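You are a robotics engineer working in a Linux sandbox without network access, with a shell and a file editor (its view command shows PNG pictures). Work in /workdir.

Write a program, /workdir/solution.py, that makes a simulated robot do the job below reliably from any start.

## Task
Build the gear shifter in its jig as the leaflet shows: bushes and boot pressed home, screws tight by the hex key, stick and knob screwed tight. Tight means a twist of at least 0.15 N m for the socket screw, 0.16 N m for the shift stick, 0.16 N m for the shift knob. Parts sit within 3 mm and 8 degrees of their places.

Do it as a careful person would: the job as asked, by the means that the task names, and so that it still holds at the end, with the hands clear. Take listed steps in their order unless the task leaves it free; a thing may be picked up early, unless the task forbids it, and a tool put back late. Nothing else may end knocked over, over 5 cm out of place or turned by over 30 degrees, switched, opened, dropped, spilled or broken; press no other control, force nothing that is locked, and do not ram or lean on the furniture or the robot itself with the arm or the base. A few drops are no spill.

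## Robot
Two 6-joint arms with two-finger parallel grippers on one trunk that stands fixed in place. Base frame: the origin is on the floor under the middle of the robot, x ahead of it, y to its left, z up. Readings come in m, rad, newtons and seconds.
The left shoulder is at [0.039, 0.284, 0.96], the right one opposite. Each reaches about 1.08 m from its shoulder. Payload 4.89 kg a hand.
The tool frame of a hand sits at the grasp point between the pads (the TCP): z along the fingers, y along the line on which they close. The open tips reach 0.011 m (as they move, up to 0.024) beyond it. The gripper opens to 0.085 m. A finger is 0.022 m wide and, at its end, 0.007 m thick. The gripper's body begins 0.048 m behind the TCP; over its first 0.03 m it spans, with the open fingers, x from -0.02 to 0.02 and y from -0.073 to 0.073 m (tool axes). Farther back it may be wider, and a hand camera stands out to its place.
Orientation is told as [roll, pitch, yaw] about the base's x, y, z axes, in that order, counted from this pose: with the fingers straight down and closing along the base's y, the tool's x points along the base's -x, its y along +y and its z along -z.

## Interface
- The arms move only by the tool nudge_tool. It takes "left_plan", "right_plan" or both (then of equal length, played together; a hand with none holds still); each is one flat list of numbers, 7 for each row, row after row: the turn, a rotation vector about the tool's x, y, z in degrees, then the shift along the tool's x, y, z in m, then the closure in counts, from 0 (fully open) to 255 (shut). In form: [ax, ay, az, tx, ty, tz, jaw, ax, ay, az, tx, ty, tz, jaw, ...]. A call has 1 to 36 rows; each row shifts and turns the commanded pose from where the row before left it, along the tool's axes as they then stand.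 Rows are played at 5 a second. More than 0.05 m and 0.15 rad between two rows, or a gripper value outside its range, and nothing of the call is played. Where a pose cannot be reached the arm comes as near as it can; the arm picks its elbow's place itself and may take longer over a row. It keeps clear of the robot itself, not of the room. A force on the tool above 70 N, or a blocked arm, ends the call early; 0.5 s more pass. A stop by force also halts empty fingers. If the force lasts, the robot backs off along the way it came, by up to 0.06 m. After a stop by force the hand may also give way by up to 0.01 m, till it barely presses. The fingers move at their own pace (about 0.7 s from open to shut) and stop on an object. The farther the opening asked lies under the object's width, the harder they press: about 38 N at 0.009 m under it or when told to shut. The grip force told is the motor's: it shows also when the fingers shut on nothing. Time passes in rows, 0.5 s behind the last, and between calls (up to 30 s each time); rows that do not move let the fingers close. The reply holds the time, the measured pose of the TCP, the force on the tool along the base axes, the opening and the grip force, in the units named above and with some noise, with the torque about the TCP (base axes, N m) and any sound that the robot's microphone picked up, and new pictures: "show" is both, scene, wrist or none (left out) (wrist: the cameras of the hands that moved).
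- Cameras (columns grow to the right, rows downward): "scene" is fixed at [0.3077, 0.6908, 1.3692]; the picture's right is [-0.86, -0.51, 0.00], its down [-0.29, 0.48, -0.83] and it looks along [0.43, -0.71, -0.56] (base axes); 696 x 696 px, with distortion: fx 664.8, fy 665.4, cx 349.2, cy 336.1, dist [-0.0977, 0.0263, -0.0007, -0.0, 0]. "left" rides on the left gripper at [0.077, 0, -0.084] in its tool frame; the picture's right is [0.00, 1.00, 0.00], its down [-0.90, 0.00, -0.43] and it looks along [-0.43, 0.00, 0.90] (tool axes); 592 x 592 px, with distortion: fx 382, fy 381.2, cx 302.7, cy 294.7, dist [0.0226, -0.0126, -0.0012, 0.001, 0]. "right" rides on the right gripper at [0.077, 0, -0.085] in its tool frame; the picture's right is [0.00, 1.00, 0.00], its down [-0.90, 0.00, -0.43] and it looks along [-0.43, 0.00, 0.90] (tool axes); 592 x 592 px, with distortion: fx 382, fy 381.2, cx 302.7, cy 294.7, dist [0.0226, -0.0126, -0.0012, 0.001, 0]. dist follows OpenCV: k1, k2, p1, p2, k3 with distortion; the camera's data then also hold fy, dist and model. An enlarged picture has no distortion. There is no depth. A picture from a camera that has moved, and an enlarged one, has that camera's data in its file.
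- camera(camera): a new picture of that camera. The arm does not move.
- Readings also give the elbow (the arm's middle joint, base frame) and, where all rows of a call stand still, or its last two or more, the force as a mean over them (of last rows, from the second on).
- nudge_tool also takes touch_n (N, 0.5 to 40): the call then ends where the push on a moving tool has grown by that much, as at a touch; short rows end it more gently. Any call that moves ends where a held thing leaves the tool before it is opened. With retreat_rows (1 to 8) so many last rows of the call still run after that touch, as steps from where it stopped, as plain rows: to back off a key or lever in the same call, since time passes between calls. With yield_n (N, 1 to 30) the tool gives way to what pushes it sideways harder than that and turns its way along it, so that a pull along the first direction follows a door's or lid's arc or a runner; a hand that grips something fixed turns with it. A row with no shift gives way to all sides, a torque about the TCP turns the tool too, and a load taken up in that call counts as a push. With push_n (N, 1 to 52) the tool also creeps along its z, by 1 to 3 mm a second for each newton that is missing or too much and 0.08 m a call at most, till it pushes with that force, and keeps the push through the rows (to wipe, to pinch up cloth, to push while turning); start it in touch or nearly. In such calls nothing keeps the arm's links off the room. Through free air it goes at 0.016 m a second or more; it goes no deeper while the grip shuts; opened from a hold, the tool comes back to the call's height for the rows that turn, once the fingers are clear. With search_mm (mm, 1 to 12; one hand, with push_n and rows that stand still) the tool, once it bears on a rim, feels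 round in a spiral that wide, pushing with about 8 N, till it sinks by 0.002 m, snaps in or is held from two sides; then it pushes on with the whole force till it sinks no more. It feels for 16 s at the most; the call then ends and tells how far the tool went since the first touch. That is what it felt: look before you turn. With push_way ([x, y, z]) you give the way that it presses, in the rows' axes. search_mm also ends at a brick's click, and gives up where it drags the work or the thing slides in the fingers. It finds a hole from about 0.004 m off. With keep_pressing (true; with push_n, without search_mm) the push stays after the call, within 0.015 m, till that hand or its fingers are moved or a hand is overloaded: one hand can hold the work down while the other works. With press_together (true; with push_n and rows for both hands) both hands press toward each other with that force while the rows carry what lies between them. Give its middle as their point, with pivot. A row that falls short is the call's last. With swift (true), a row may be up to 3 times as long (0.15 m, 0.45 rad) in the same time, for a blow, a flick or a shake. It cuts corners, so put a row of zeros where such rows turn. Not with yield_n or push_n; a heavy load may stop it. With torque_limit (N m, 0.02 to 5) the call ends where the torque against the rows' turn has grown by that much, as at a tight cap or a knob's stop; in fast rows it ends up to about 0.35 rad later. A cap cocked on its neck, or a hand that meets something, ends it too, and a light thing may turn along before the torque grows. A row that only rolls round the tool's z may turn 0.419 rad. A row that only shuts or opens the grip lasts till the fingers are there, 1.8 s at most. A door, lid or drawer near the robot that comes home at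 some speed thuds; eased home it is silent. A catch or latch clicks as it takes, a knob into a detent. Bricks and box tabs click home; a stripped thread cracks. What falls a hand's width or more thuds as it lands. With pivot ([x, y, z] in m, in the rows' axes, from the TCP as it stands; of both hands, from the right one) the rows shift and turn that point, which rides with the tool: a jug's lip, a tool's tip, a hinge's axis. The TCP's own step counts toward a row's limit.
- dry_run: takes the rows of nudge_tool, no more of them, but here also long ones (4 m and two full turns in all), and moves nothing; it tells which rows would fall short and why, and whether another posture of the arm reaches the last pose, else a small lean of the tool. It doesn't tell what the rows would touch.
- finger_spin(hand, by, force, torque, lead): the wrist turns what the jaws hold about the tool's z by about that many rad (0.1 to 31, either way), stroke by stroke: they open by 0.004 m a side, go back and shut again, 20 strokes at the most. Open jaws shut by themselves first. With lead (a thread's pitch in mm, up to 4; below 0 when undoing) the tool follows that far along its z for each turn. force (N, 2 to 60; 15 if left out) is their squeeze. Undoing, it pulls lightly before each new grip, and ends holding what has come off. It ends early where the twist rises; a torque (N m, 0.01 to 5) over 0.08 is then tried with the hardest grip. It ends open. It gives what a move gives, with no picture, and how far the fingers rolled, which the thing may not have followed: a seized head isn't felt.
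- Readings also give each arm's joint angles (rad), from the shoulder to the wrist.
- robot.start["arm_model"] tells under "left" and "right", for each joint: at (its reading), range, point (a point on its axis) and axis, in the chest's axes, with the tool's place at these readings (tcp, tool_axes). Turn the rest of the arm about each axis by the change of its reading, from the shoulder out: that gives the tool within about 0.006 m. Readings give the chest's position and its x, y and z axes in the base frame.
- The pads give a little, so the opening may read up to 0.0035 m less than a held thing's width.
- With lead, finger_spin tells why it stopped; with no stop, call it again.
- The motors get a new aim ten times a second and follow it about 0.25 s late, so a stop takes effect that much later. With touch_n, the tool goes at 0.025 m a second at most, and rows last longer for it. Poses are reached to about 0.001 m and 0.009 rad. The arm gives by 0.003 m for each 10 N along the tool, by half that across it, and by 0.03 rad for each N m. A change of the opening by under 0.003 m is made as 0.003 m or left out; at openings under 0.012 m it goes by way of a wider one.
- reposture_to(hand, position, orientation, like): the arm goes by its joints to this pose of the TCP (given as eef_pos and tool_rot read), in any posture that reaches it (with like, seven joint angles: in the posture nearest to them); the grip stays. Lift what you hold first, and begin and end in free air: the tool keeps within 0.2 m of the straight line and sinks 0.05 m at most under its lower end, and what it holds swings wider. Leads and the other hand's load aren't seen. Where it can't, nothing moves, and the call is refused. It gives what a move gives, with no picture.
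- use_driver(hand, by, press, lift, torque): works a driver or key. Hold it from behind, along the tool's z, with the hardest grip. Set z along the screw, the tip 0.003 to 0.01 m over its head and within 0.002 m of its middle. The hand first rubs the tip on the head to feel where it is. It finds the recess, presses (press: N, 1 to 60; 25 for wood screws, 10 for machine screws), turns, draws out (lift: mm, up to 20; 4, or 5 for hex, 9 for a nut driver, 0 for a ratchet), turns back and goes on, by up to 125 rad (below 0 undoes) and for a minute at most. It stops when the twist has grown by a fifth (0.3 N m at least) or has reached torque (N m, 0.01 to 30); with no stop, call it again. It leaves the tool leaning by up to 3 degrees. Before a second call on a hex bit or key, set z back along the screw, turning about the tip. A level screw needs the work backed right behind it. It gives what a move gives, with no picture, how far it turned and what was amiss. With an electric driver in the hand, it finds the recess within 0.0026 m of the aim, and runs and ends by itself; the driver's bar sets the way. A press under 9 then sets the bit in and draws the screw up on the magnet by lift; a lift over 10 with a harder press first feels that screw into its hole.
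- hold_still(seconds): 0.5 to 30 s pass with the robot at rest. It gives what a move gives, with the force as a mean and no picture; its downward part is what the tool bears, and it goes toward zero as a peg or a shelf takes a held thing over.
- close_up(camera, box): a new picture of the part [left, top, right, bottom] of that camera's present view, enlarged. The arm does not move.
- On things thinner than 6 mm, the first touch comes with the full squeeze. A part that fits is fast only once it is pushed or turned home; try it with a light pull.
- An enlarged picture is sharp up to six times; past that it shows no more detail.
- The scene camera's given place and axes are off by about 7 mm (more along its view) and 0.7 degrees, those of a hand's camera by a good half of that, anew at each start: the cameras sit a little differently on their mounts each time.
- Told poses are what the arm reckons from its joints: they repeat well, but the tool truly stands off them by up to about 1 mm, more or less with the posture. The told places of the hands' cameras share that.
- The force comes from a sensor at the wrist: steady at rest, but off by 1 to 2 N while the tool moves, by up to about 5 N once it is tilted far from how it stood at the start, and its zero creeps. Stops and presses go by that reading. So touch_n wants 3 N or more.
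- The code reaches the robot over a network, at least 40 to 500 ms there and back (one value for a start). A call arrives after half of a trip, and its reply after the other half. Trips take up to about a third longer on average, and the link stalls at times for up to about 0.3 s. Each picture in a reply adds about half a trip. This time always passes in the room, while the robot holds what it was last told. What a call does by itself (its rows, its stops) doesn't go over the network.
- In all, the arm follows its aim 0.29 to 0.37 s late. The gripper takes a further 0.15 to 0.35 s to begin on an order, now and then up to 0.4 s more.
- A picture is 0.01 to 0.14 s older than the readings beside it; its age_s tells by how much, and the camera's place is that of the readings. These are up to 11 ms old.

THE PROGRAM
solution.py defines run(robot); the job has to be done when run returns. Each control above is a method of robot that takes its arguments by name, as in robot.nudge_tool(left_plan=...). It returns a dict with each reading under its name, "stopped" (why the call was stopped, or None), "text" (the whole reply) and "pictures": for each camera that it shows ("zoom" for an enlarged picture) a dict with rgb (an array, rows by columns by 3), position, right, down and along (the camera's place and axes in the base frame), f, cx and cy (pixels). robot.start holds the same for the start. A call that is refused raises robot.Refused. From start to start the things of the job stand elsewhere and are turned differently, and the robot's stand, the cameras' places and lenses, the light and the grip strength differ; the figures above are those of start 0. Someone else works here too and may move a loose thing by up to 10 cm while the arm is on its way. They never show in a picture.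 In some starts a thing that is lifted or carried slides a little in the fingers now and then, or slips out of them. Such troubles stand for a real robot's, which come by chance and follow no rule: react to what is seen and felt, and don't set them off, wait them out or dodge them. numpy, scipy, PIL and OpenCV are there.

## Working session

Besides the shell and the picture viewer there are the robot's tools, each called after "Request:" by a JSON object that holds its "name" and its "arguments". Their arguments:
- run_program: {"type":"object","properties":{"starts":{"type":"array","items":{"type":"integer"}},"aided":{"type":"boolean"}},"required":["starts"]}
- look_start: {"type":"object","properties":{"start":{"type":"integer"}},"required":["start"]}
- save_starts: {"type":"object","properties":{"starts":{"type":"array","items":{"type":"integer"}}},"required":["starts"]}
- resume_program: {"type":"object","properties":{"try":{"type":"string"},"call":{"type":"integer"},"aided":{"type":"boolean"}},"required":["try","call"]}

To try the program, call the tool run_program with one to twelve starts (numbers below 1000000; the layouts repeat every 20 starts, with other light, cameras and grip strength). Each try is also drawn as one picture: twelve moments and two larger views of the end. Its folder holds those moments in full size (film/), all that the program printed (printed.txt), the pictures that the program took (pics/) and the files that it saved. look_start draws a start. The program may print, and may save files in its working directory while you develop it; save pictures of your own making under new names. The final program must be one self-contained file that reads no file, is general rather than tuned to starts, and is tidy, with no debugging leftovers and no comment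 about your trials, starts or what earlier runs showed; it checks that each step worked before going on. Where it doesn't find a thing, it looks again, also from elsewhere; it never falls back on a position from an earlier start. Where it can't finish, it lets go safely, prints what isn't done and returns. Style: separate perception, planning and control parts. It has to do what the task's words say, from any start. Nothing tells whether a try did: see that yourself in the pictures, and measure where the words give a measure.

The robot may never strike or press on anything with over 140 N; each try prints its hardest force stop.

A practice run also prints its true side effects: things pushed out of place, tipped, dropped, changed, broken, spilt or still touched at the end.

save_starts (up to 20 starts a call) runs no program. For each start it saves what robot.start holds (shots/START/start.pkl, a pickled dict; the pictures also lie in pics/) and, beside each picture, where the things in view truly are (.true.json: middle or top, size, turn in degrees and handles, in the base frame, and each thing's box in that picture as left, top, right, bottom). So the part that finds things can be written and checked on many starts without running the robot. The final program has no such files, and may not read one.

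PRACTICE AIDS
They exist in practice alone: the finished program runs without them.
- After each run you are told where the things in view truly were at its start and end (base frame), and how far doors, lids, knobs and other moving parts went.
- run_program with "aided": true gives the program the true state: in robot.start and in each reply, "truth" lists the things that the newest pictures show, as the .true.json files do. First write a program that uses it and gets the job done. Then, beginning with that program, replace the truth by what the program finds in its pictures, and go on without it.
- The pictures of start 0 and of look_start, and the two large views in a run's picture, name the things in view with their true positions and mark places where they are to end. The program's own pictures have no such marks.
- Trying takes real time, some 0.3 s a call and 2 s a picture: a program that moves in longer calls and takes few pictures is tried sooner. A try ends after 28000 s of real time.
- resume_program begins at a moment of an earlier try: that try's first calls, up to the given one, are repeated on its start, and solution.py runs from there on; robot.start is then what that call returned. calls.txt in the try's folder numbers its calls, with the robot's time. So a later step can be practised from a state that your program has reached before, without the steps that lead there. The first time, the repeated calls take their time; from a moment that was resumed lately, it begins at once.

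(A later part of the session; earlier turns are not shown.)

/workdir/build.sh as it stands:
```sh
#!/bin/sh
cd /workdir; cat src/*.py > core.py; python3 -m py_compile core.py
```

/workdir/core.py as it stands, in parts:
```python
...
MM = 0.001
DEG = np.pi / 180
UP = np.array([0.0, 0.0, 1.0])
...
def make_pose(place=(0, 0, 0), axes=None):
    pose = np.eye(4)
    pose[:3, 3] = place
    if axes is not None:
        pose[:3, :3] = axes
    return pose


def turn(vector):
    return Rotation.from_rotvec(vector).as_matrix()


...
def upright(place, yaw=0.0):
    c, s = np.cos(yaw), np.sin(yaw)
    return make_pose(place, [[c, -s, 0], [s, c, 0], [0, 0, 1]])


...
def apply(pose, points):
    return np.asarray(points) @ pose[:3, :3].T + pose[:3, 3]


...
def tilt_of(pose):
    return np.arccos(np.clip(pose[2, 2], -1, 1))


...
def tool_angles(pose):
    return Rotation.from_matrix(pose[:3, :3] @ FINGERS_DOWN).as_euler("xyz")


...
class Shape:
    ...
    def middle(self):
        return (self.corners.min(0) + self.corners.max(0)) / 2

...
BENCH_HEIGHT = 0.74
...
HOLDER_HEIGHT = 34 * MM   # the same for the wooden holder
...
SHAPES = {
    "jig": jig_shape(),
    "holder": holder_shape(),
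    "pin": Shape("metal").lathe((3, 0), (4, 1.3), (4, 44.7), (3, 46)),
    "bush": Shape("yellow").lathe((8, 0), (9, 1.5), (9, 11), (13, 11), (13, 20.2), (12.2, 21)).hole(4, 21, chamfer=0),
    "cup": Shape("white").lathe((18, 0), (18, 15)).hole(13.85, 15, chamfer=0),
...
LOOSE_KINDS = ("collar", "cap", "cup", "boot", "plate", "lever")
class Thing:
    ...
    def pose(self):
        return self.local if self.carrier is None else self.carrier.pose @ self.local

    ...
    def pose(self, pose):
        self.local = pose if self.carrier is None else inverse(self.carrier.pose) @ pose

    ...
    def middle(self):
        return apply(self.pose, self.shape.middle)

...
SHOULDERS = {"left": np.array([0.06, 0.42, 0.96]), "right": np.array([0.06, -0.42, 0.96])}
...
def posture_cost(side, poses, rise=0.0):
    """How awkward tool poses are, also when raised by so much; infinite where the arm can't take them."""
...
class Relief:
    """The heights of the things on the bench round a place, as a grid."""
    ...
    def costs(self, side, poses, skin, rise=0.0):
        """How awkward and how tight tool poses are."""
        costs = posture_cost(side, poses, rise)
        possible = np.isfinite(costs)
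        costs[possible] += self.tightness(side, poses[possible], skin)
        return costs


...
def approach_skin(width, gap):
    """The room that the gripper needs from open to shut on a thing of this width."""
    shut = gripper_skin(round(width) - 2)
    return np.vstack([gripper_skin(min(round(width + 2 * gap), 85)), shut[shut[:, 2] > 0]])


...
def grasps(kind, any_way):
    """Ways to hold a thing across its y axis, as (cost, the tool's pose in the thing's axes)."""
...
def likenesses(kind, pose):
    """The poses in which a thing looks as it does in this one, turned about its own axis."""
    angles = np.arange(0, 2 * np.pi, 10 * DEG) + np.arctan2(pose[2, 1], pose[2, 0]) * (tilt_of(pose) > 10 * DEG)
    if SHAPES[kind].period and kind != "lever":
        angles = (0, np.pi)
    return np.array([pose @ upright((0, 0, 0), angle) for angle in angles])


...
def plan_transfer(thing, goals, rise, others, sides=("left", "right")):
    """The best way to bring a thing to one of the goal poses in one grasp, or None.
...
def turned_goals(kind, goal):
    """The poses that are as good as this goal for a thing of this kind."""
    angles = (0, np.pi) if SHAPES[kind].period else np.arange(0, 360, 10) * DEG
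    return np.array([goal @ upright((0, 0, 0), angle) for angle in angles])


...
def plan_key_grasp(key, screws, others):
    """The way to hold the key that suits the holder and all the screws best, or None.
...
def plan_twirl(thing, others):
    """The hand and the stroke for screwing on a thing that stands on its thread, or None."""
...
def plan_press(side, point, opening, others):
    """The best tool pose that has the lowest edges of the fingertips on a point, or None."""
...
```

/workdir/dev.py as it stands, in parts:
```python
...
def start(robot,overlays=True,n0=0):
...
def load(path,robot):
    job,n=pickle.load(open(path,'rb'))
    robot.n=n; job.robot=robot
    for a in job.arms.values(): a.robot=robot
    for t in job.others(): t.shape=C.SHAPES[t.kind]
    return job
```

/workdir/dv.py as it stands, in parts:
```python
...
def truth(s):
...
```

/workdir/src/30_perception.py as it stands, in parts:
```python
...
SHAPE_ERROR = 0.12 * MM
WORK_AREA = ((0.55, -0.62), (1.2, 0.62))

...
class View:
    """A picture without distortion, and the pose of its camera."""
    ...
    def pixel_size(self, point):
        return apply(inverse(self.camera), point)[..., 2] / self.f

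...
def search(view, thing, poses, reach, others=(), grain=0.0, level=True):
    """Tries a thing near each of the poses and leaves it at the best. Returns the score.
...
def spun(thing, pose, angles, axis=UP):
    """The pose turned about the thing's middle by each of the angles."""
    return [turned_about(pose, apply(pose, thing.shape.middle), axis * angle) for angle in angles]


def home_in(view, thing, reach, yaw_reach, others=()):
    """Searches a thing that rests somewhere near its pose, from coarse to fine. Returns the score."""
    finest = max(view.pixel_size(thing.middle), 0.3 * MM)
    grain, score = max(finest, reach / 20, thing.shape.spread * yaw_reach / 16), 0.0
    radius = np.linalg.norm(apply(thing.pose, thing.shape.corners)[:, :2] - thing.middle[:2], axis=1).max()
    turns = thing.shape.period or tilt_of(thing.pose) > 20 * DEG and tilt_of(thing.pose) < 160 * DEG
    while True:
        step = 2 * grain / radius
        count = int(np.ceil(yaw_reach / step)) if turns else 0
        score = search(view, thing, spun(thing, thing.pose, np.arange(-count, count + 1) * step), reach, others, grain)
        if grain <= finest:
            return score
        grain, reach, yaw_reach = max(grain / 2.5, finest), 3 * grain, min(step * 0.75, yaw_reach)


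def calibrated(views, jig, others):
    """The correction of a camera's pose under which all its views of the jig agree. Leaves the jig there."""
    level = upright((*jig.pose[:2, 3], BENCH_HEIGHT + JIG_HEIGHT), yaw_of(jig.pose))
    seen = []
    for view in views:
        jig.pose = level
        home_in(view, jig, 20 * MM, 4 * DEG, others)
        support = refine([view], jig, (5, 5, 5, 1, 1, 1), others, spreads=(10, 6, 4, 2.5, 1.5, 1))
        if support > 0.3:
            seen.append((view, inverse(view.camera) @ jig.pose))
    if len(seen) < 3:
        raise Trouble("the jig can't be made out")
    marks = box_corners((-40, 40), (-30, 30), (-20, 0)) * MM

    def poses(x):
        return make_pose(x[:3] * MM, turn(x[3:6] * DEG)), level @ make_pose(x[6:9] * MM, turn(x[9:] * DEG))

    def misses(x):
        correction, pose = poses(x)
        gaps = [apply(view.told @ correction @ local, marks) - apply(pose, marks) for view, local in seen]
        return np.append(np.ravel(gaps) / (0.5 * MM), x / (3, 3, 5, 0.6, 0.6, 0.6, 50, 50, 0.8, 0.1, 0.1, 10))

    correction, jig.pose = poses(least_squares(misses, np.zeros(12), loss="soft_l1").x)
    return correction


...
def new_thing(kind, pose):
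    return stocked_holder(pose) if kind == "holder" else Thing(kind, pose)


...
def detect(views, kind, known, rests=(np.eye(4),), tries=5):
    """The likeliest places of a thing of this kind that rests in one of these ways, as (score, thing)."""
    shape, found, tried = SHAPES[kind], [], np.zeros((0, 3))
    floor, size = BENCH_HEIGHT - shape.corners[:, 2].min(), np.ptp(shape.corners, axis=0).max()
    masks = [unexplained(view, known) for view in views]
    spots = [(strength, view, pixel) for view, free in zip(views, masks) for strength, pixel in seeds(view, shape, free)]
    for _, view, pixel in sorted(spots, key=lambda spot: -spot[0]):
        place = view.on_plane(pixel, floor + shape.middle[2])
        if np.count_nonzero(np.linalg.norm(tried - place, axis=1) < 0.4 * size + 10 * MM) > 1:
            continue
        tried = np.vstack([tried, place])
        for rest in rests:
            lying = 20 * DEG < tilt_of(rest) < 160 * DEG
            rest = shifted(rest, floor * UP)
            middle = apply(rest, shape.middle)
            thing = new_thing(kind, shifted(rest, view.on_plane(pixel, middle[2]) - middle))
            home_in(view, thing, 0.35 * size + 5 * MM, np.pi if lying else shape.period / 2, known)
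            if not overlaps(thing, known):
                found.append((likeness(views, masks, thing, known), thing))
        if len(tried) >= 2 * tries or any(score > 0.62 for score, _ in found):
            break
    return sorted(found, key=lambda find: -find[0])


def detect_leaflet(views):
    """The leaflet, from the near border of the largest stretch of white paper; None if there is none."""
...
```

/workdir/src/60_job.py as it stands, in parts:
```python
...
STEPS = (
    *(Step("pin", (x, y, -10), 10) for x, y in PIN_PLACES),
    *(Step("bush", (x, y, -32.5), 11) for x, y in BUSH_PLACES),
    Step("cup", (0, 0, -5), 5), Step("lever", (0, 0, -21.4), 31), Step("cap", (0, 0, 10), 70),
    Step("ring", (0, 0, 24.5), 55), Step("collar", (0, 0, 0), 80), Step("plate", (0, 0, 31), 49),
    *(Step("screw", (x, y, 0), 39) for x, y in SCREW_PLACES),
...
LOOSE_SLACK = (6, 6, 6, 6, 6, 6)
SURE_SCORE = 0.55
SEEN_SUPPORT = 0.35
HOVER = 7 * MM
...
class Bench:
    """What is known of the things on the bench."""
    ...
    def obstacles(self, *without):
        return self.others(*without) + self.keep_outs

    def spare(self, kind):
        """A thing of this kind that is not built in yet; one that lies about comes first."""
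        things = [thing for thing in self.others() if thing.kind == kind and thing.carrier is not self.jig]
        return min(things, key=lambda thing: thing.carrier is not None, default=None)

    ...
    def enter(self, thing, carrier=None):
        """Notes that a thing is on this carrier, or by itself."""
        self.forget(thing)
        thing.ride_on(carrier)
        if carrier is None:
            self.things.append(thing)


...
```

View /workdir/view/a.png

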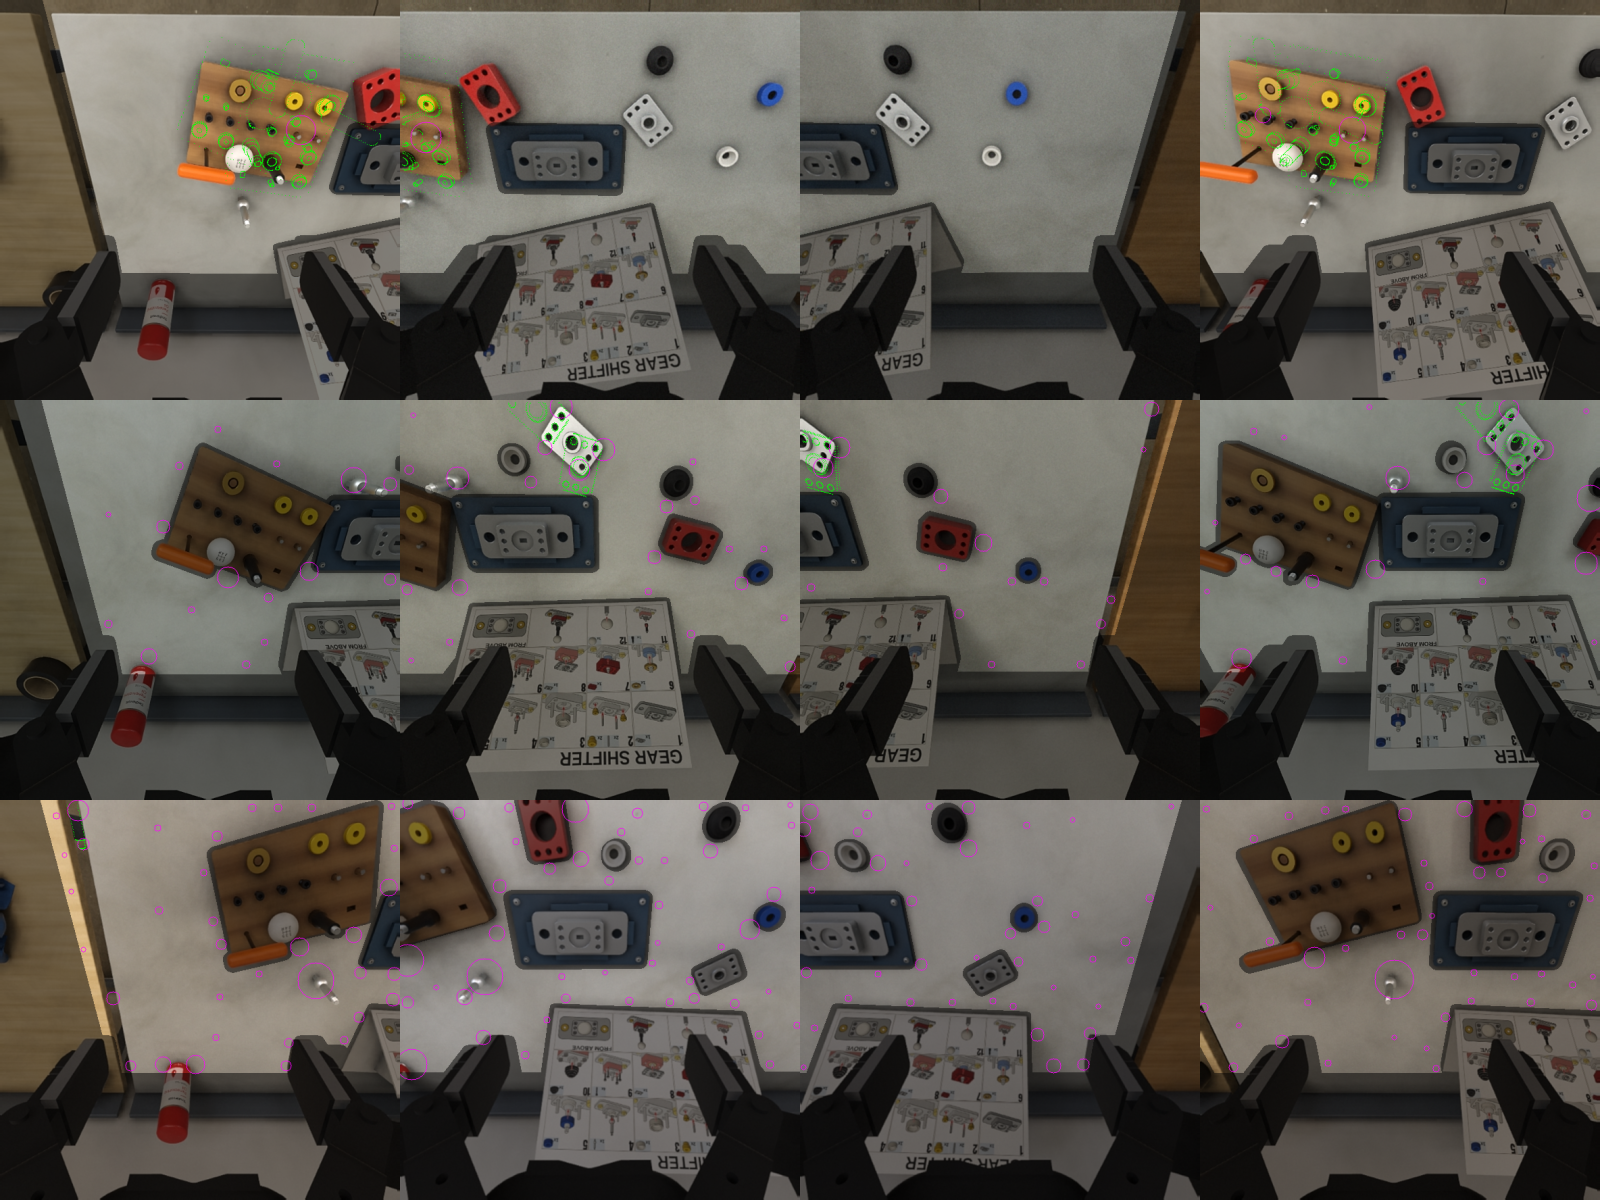

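```bash
cd /workdir && python3 - <<'EOF'
p='/workdir/src/30_perception.py'
s=open(p).read()
a=s.index('def home_in('); b=s.index('def calibrated')
s=s[:a]+'''def home_in(view, thing, reach, yaw_reach, others=()):
    """Searches a thing that rests somewhere near its pose, from coarse to fine. Returns the score."""
    pixel = view.pixel_size(thing.middle)
    radius = np.linalg.norm(apply(thing.pose, thing.shape.corners)[:, :2] - thing.middle[:2], axis=1).max()
    finest = max(pixel, 0.3 * MM)
    grain = max(finest, min(max(reach / 20, radius * yaw_reach / 30), 5 * pixel))
    turns = thing.shape.period or 20 * DEG < tilt_of(thing.pose) < 160 * DEG
    while True:
        step = 2 * grain / radius
        count = int(np.ceil(yaw_reach / step)) if turns else 0
        score = search(view, thing, spun(thing, thing.pose, np.arange(-count, count + 1) * step), reach, others, grain)
        if grain <= finest:
            return score
        grain, reach, yaw_reach = max(grain / 2.5, finest), 3 * grain, min(step * 0.75, yaw_reach)


'''+s[b:]
s=s.replace("WORK_AREA = ((0.55, -0.62), (1.2, 0.62))","WORK_AREA = ((0.55, -0.54), (1.2, 0.6))")
s=s.replace("home_in(view, thing, 0.35 * size + 5 * MM,","home_in(view, thing, 0.4 * size + 8 * MM,")
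open(p,'w').write(s)
from dv import *
P=np.array([t['centre'] for s in range(20) for k,v in truth(s).items() for t in v])
print(P.min(0),P.max(0))
EOF
./build.sh; python3 t10.py 006_start{0,1,2,3,4,5,6,7,8,9} 010_start{0,2,8}
```

```text
[ 0.642 -0.438  0.747] [1.035 0.437 0.816]
006_start0 12s jig 0.63/ holder 0.61/2 collar 0.75/9 cap 0.77/10 cup 0.68/8 boot 0.56/6 plate 0.72/7 lever 0.31/12,0.30/3,0.30/2
006_start1 7s jig 0.64/ holder 0.63/3 collar 0.74/8 cap 0.78/5 cup 0.73/6 boot 0.51/7,0.51/6,0.14/104 plate 0.64/7 lever 0.34/8,0.29/115L,0.26/195L
006_start2 8s jig 0.69/ holder 0.68/4 collar 0.73/4 cap 0.75/4 cup 0.72/4 boot 0.55/4 plate 0.69/1 lever 0.35/5,0.33/4,0.15/422L
006_start3 9s jig 0.62/ holder 0.67/7 collar 0.76/8 cap 0.81/6 cup 0.75/5 boot 0.54/9,0.53/6,0.08/202 plate 0.66/9 lever 0.28/8,0.28/6,0.27/8
006_start4 7s jig 0.67/ holder 0.67/5 collar 0.79/2 cap 0.75/1 cup 0.68/1 boot 0.52/9,0.52/1,0.16/95 plate 0.71/2 lever 0.36/4,0.34/0,0.28/34L
006_start5 11s jig 0.64/ holder 0.59/3 collar 0.76/3 cap 0.77/6 cup 0.75/2 boot 0.60/3 plate 0.68/6 lever 0.34/3,0.34/5,0.34/5
006_start6 8s jig 0.69/ holder 0.68/6 collar 0.73/4 cap 0.78/4 cup 0.70/7 boot 0.60/4 plate 0.70/4 lever 0.47/5,0.46/7,0.19/132L
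006_start7 8s jig 0.63/ holder 0.64/5 collar 0.78/1 cap 0.75/1 cup 0.69/1 boot 0.52/4,0.52/2,0.18/108 plate 0.66/2 lever 0.30/2,0.30/3,0.29/6
006_start8 9s jig 0.68/ holder 0.61/2 collar 0.71/5 cap 0.75/8 cup 0.71/7 boot 0.55/5,0.54/7,0.22/95 plate 0.70/8 lever 0.38/1,0.37/9,0.20/328L
006_start9 9s jig 0.62/ holder 0.61/3 collar 0.78/1 cap 0.79/3 cup 0.73/7 boot 0.58/6 plate 0.74/6 lever 0.35/3,0.35/1,0.26/292L
010_start0 9s jig 0.63/ holder 0.64/2 collar 0.76/7 cap 0.77/9 cup 0.74/8 boot 0.58/7 plate 0.72/6 lever 0.29/13,0.16/21,0.16/185L
010_start2 7s jig 0.68/ holder 0.67/4 collar 0.73/4 cap 0.75/3 cup 0.73/4 boot 0.57/3 plate 0.69/3 lever 0.36/4,0.27/727L,0.26/727L
010_start8 8s jig 0.65/ holder 0.65/3 collar 0.71/6 cap 0.75/8 cup 0.70/8 boot 0.55/6 plate 0.70/8 lever 0.38/1,0.36/1,0.27/314L
```

```bash
cd /workdir && sed -i 's/^SURE_SCORE = 0.55/SURE_SCORE = 0.45/' src/60_job.py && ./build.sh && cat > t12.py <<'EOF'
# offline planner check on all layouts
from dv import *
import sys
def layout(s):
    fn=f'/tmp/layout{s}.pkl'
    if not os.path.exists(fn):
        T=truth(s); st=pickle.load(open(f'shots/{s}/start.pkl','rb'))
        views=[View(st['pictures'][c],hand=c) for c in('left','right')]
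        L=detect_leaflet(views); out=[('leaflet',L.pose)] if L else []
        sv=[View(st['pictures']['scene'])]
        f=sorted(detect(views,'jig',[])+detect(sv,'jig',[]),key=lambda x:-x[0]); out.append(('jig',f[0][1].pose))
        a=np.array(T['ring'][0]['centre']); b=np.array(T['stick'][0]['centre'])
        d=b-a; yaw=np.arctan2(d[1],d[0])-np.arctan2(108,-85)
        P=upright((0,0,0),yaw); P[:3,3]=a-apply(P,np.array([12.5,-48,0])*MM); P[2,3]=BENCH_HEIGHT+HOLDER_HEIGHT
        out.append(('holder',P))
        for k in LOOSE_KINDS:
            t=T[k][0]; c=np.array(t['centre'])
            if t.get('tilt',0)>30:
                R=turn(UP*np.radians(t.get('yaw',t.get('turn',0))))@turn([0,np.radians(t['tilt']),0]); out.append((k,make_pose(c-R@SHAPES[k].middle,R))); print(t)
            else: out.append((k,upright((c[0],c[1],BENCH_HEIGHT),np.radians(t.get('yaw',t.get('turn',0))))))
        pickle.dump(out,open(fn,'wb'))
    b=Bench()
    for k,p in pickle.load(open(fn,'rb')):
        t=new_thing(k,p); b.enter(t)
        if k in('jig','holder'): setattr(b,k,t)
    return b
if __name__=='__main__':
  for s in map(int,sys.argv[1:]):
    b=layout(s); out=[]; t0=time.time()
    for st in STEPS:
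        if st.kind=='boot':
            key=b.spare('key'); p=plan_key_grasp(key,[t for t in b.jig.riders if t.kind=='screw'],b.obstacles(key))
            out.append('KEY '+(('%s%.1f'%(p.side[0],p.cost)) if p else 'NONE'))
        th=b.spare(st.kind); goal=b.jig.pose@upright(np.array(st.seat)*MM)
        p=plan_transfer(th,turned_goals(st.kind,goal),st.entry*MM+HOVER,b.obstacles(th))
        out.append(st.kind[:3]+' '+(('%s%.1f'%(p.side[0],p.cost)) if p else 'NONE'))
        th.pose=goal; b.enter(th,b.jig)
        if st.kind in('stick','knob'):
            q=plan_twirl(th,b.obstacles(th)); out.append('(%s)'%(('%s%d'%(q[0][0],q[1].angle/DEG)) if q else 'NONE'))
        if st.kind=='bush':
            q=[plan_press(sd,apply(goal,(0,0,21*MM)),0,b.obstacles(th)) for sd in SHOULDERS]; out.append('(%d)'%sum(x is not None for x in q))
    print(s,'%.0fs'%(time.time()-t0),b.jig.pose[:2,3].round(2),' '.join(out),flush=True)
EOF
python3 -c "
from dv import *
print(truth(0)['collar'])"; (python3 t12.py 0 1 2 3 4 5 6 7 8 9 > /tmp/a.txt 2>&1 &  python3 t12.py 10 11 12 13 14 15 16 17 18 19 > /tmp/b.txt 2>&1; wait); cat /tmp/a.txt /tmp/b.txt
```

```text
[{'name': 'red collar', 'centre': [0.825, 0.266, 0.756], 'size': [0.084, 0.056, 0.031], 'yaw': 24.0, 'tilt': 0, 'foot_top_z': [0.74, 0.771]}]
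0 4s [0.84 0.07] pin r0.9 pin r0.6 bus l0.9 (2) bus l0.9 (2) cup l0.6 lev r0.6 cap l1.6 rin l5.6 col l1.1 pla l1.0 scr l1.8 scr r1.9 scr r2.2 scr r0.8 KEY r6.7 boo l1.3 sti r0.7 (l180) kno r1.4 (l150)
1 4s [0.82 0.02] pin r0.4 pin r0.4 bus l1.1 (2) bus r0.8 (2) cup l0.6 lev r0.2 cap l1.4 rin r5.1 col l2.0 pla l1.0 scr r1.1 scr r1.1 scr r1.0 scr r0.8 KEY r4.8 boo l1.3 sti r0.2 (l180) kno r1.0 (l150)
2 4s [ 0.83 -0.04] pin r0.4 pin r0.4 bus r0.9 (2) bus r0.8 (2) cup r0.6 lev r0.2 cap l1.5 rin r5.1 col l1.6 pla r0.9 scr r0.9 scr r1.1 scr r1.2 scr r0.8 KEY r4.5 boo l1.5 sti r0.2 (r180) kno r1.1 (r180)
3 4s [0.91 0.  ] pin r0.9 pin r1.3 bus r1.9 (2) bus l2.2 (2) cup l1.7 lev l3.0 cap l1.8 rin NONE col l3.5 pla NONE scr r2.8 scr r2.8 scr r1.2 scr r2.8 KEY r8.3 boo l3.1 sti r1.1 (l90) kno r1.8 (l90)
4 4s [0.87 0.03] pin r1.0 pin r0.6 bus l1.5 (2) bus r1.1 (2) cup l0.7 lev r0.8 cap l1.3 rin NONE col l1.7 pla NONE scr r2.0 scr r2.1 scr r2.3 scr r0.8 KEY r6.9 boo l1.6 sti r0.7 (l150) kno r1.3 (l119)
5 4s [0.83 0.06] pin l0.4 pin l0.5 bus l0.8 (2) bus l0.9 (2) cup l0.6 lev r0.4 cap l1.2 rin r5.5 col l1.1 pla l1.0 scr l1.1 scr r1.7 scr r0.9 scr r1.6 KEY r6.1 boo l1.3 sti r0.4 (l180) kno r1.1 (l180)
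6 4s [0.89 0.01] pin r0.6 pin r0.9 bus r1.3 (2) bus l1.3 (2) cup l1.1 lev l0.6 cap l1.6 rin NONE col l2.4 pla l2.5 scr r2.3 scr r1.9 scr r1.0 scr r2.1 KEY r7.3 boo NONE sti r0.7 (l119) kno r1.4 (l119)
7 4s [0.83 0.06] pin r0.4 pin r0.7 bus r0.8 (2) bus l1.0 (2) cup l0.6 lev r0.4 cap l1.2 rin r5.6 col l1.3 pla l0.9 scr r1.3 scr r1.7 scr r1.0 scr r1.7 KEY r6.2 boo l1.4 sti r0.5 (l180) kno r1.3 (l180)
8 4s [ 0.84 -0.04] pin r0.5 pin r0.4 bus r1.1 (2) bus r0.8 (2) cup l1.1 lev r0.3 cap l1.4 rin r5.1 col l1.7 pla r1.8 scr r1.1 scr r0.9 scr r1.1 scr r0.8 KEY r5.6 boo l1.7 sti r0.2 (r180) kno r1.0 (r150)
9 4s [ 0.83 -0.03] pin r0.4 pin r0.4 bus r0.8 (2) bus r1.0 (2) cup r0.6 lev l1.1 cap l1.4 rin r5.1 col r1.3 pla l1.7 scr r1.0 scr r1.1 scr r0.8 scr r1.0 KEY r5.3 boo r1.3 sti r0.2 (r180) kno r0.9 (r150)
10 4s [ 0.89 -0.04] pin r0.8 pin r0.5 bus r2.6 (2) bus r1.0 (2) cup r1.4 lev r2.5 cap r1.6 rin r5.9 col r2.4 pla NONE scr r1.5 scr r2.1 scr r1.9 scr r0.8 KEY r6.8 boo r2.8 sti r0.6 (r119) kno r1.4 (r119)
11 4s [0.81 0.07] pin r0.6 pin r0.4 bus l1.4 (2) bus r0.8 (2) cup l0.9 lev l0.2 cap l1.2 rin r5.2 col l1.0 pla l1.1 scr r1.4 scr r1.4 scr r1.4 scr r0.8 KEY r5.8 boo l1.3 sti r0.4 (l180) kno r1.2 (l180)
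12 4s [0.88 0.01] pin r0.7 pin r0.9 bus r1.3 (2) bus l1.8 (2) cup l8.1 lev l0.7 cap l1.7 rin NONE col l2.2 pla l2.8 scr r2.2 scr r1.9 scr r0.9 scr r2.1 KEY r7.3 boo l3.5 sti r0.7 (l119) kno r1.2 (l119)
{'name': 'ball lever', 'centre': [0.899, 0.092, 0.756], 'size': [0.026, 0.026, 0.101], 'yaw': -133.0, 'tilt': 104, 'foot_top_z': [0.727, 0.786]}
13 8s [0.82 0.02] pin r0.5 pin r0.4 bus r1.4 (2) bus r0.8 (2) cup l0.6 lev l12.0 cap l1.7 rin r5.1 col l1.0 pla l1.1 scr r1.2 scr r1.3 scr r1.1 scr r0.8 KEY r6.2 boo l1.3 sti r0.3 (l180) kno r1.1 (l180)
14 5s [0.82 0.11] pin l0.4 pin l0.4 bus l0.9 (2) bus l0.8 (2) cup l0.6 lev l0.2 cap l1.2 rin l5.2 col l1.3 pla l1.1 scr l1.0 scr l1.1 scr l1.8 scr r0.8 KEY r7.3 boo l1.3 sti r0.7 (l180) kno r1.4 (l180)
{'name': 'ball lever', 'centre': [0.664, 0.007, 0.751], 'size': [0.026, 0.026, 0.101], 'yaw': 75.0, 'tilt': 96, 'foot_top_z': [0.727, 0.774]}
15 5s [0.84 0.03] pin r0.5 pin r0.6 bus r0.9 (2) bus l1.5 (2) cup l0.6 lev l4.5 cap l1.4 rin r5.3 col l1.1 pla l1.1 scr r1.4 scr r1.4 scr r0.9 scr r1.2 KEY r5.7 boo l1.3 sti r0.4 (l180) kno r1.0 (l150)
16 4s [ 0.86 -0.04] pin r0.6 pin r0.4 bus r1.6 (2) bus r0.8 (2) cup l1.2 lev r1.7 cap r1.4 rin r5.1 col r1.5 pla l2.5 scr r1.1 scr r1.5 scr r1.2 scr r0.8 KEY r5.3 boo l2.4 sti r0.4 (r150) kno r1.0 (r119)
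17 4s [0.84 0.02] pin r0.4 pin r0.6 bus r0.8 (2) bus l1.6 (2) cup l0.6 lev r0.4 cap r1.3 rin r5.2 col r1.9 pla l1.2 scr r1.2 scr r1.4 scr r1.0 scr r1.2 KEY r5.8 boo l1.4 sti r0.4 (l150) kno r1.1 (l150)
18 3s [0.9 0. ] pin r0.8 pin r1.1 bus r1.6 (2) bus r3.4 (2) cup l1.5 lev r0.7 cap l1.7 rin NONE col r3.0 pla l3.4 scr r2.5 scr r2.4 scr r0.9 scr r2.6 KEY NONE boo l2.8 sti r1.1 (l119) kno r3.5 (l90)
19 4s [0.8  0.07] pin r0.6 pin r0.6 bus r2.4 (2) bus r1.7 (2) cup r0.6 lev l0.3 cap l1.0 rin r5.1 col l1.0 pla l0.9 scr r0.8 scr r1.2 scr r1.8 scr r2.0 KEY r6.3 boo l1.2 sti r0.4 (l180) kno r1.3 (l180)
```

```bash
cd /workdir && cat > t13.py <<'EOF'
from t12 import *
def why(s,kind):
    b=layout(s)
    for st in STEPS:
        th=b.spare(st.kind); goal=b.jig.pose@upright(np.array(st.seat)*MM)
        if st.kind==kind: break
        th.pose=goal; b.enter(th,b.jig)
    goals=turned_goals(kind,goal); o=b.obstacles(th); A,B=Relief(o,th.middle),Relief(o,goal[:3,3])
    print(s,kind,fmt(th.pose))
    for side in SHOULDERS:
        r=[]
        for c,g in grasps(kind,False):
            sk=approach_skin(GRIPS[kind].width,3.5); P=likenesses(kind,th.pose)@g; Q=goals@g
            v=[posture_cost(side,P,LOOK_RISE).min(),A.costs(side,P,sk,LOOK_RISE).min(),posture_cost(side,Q,st.entry*MM+HOVER).min(),B.costs(side,Q,sk,st.entry*MM+HOVER).min()]
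            r.append('%d:%s'%(round(np.degrees(tool_angles(g)[1])),''.join('.' if np.isinf(x) else 'Y' for x in v)))
        print('  ',side,' '.join(r))
for a in sys.argv[1:]: why(int(a.split(':')[0]),a.split(':')[1])
b=layout(18); key=b.spare('key'); print(fmt(key.pose)); A=Relief(b.obstacles(key),key.middle)
for side in SHOULDERS: print([(round(np.degrees(tool_angles(g)[1])),posture_cost(side,likenesses('key',key.pose)@g,LOOK_RISE).min().round(1),A.costs(side,likenesses('key',key.pose)@g,approach_skin(18,6),LOOK_RISE).min().round(1)) for c,g in grasps('key',False) if g[2,0]<-0.1] if side=='right' else '')
EOF
python3 t13.py 3:plate 4:plate 10:plate 6:boot 3:ring 12:cup 2>&1 | sed 's/np.float64//g'
```

```text
3 plate (964.0 162.0 740.0 | 0.0 0.0 172.0)
   left -60:Y.YY -54:Y.YY -48:Y.YY -42:Y.YY -36:Y.YY -30:Y.YY -24:Y... -18:Y... -12:Y... -6:.... 0:.... 6:.... 12:.... 18:.... 24:.... 30:..YY 36:..YY 42:..YY 48:..YY 54:..YY 60:..YY
   right -60:..Y. -54:..YY -48:..YY -42:..YY -36:..YY -30:..YY -24:.... -18:.... -12:.... -6:.... 0:.... 6:.... 12:.... 18:.... 24:.... 30:..YY 36:..YY 42:..YY 48:..YY 54:..YY 60:..Y.
4 plate (807.0 178.0 740.0 | 0.0 0.0 42.0)
   left -60:Y.YY -54:Y.YY -48:Y.YY -42:Y.YY -36:Y.YY -30:Y.YY -24:Y.YY -18:Y.YY -12:Y.YY -6:Y.YY 0:Y... 6:Y.YY 12:Y.YY 18:Y.YY 24:Y.YY 30:Y.YY 36:Y.YY 42:Y.YY 48:Y.YY 54:Y.YY 60:Y.YY
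   right -60:Y.YY -54:Y.YY -48:Y.YY -42:Y.YY -36:Y.YY -30:Y.YY -24:Y.YY -18:Y.YY -12:Y... -6:.... 0:.... 6:.... 12:.... 18:..YY 24:..YY 30:..YY 36:..YY 42:..YY 48:..YY 54:..YY 60:..YY
10 plate (982.0 224.0 740.0 | 0.0 0.0 68.0)
   left -60:..YY -54:..YY -48:..YY -42:..YY -36:..YY -30:..YY -24:.... -18:.... -12:.... -6:.... 0:.... 6:.... 12:.... 18:.... 24:.... 30:..YY 36:..YY 42:..YY 48:..YY 54:..YY 60:..YY
   right -60:..YY -54:..YY -48:..YY -42:..YY -36:..YY -30:..YY -24:..YY -18:..YY -12:..YY -6:.... 0:.... 6:.... 12:..YY 18:..YY 24:..YY 30:..YY 36:..YY 42:..YY 48:..YY 54:..YY 60:..YY
6 boot (978.0 18.0 740.0 | 0.0 0.0 98.0)
   left -60:Y.YY -54:Y.YY -48:Y.YY -42:Y.YY -36:Y.YY -30:Y.YY -24:Y.YY -18:..YY -12:..YY -6:.... 0:.... 6:.... 12:..YY 18:..YY 24:Y.YY 30:Y.YY 36:Y.YY 42:Y.YY 48:Y.YY 54:Y.YY 60:Y.YY
   right -60:Y.YY -54:Y.YY -48:Y.YY -42:Y.YY -36:Y.YY -30:Y.YY -24:..YY -18:..YY -12:..YY -6:.... 0:.... 6:.... 12:..YY 18:..YY 24:..YY 30:Y.YY 36:Y.YY 42:Y.YY 48:Y.YY 54:Y.YY 60:Y.YY
3 ring (738.0 -287.0 782.0 | 0.0 0.0 -121.1)
   left -60:YYY. -54:YYY. -48:YYY. -42:YYY. -36:YYY. -30:YYY. -24:YYY. -18:..Y. -12:..Y. -6:.... 0:.... 6:.... 12:.... 18:..Y. 24:YYY. 30:YYY. 36:YYY. 42:YYY. 48:YYY. 54:YYY. 60:YYY.
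   right -60:YYY. -54:YYY. -48:YYY. -42:YYY. -36:YYY. -30:YYY. -24:YYY. -18:YYY. -12:YY.. -6:YY.. 0:YY.. 6:YY.. 12:YY.. 18:YYY. 24:YYY. 30:YYY. 36:YYY. 42:YYY. 48:YYY. 54:YYY. 60:YYY.
12 cup (1025.0 -17.0 740.0 | 0.0 0.0 160.0)
   left -60:Y.YY -54:Y.YY -48:Y.YY -42:..YY -36:..YY -30:..YY -24:..YY -18:..YY -12:..YY -6:..YY 0:.... 6:..YY 12:..YY 18:..YY 24:..YY 30:..YY 36:..YY 42:..YY 48:..YY 54:YYYY 60:Y.YY
   right -60:Y.YY -54:Y.YY -48:Y.YY -42:Y.YY -36:..YY -30:..YY -24:..YY -18:..YY -12:..YY -6:..YY 0:.... 6:..YY 12:..YY 18:..YY 24:..YY 30:..YY 36:..YY 42:Y.YY 48:Y.YY 54:Y.YY 60:Y.YY
(991.5 -328.3 744.0 | 0.0 0.0 -89.1)

[(-60, (inf), (inf)), (-54, (inf), (inf)), (-48, (inf), (inf)), (-42, (inf), (inf)), (-36, (inf), (inf)), (-30, (inf), (inf)), (-24, (inf), (inf)), (-18, (inf), (inf)), (-12, (inf), (inf)), (-6, (inf), (inf))]
```

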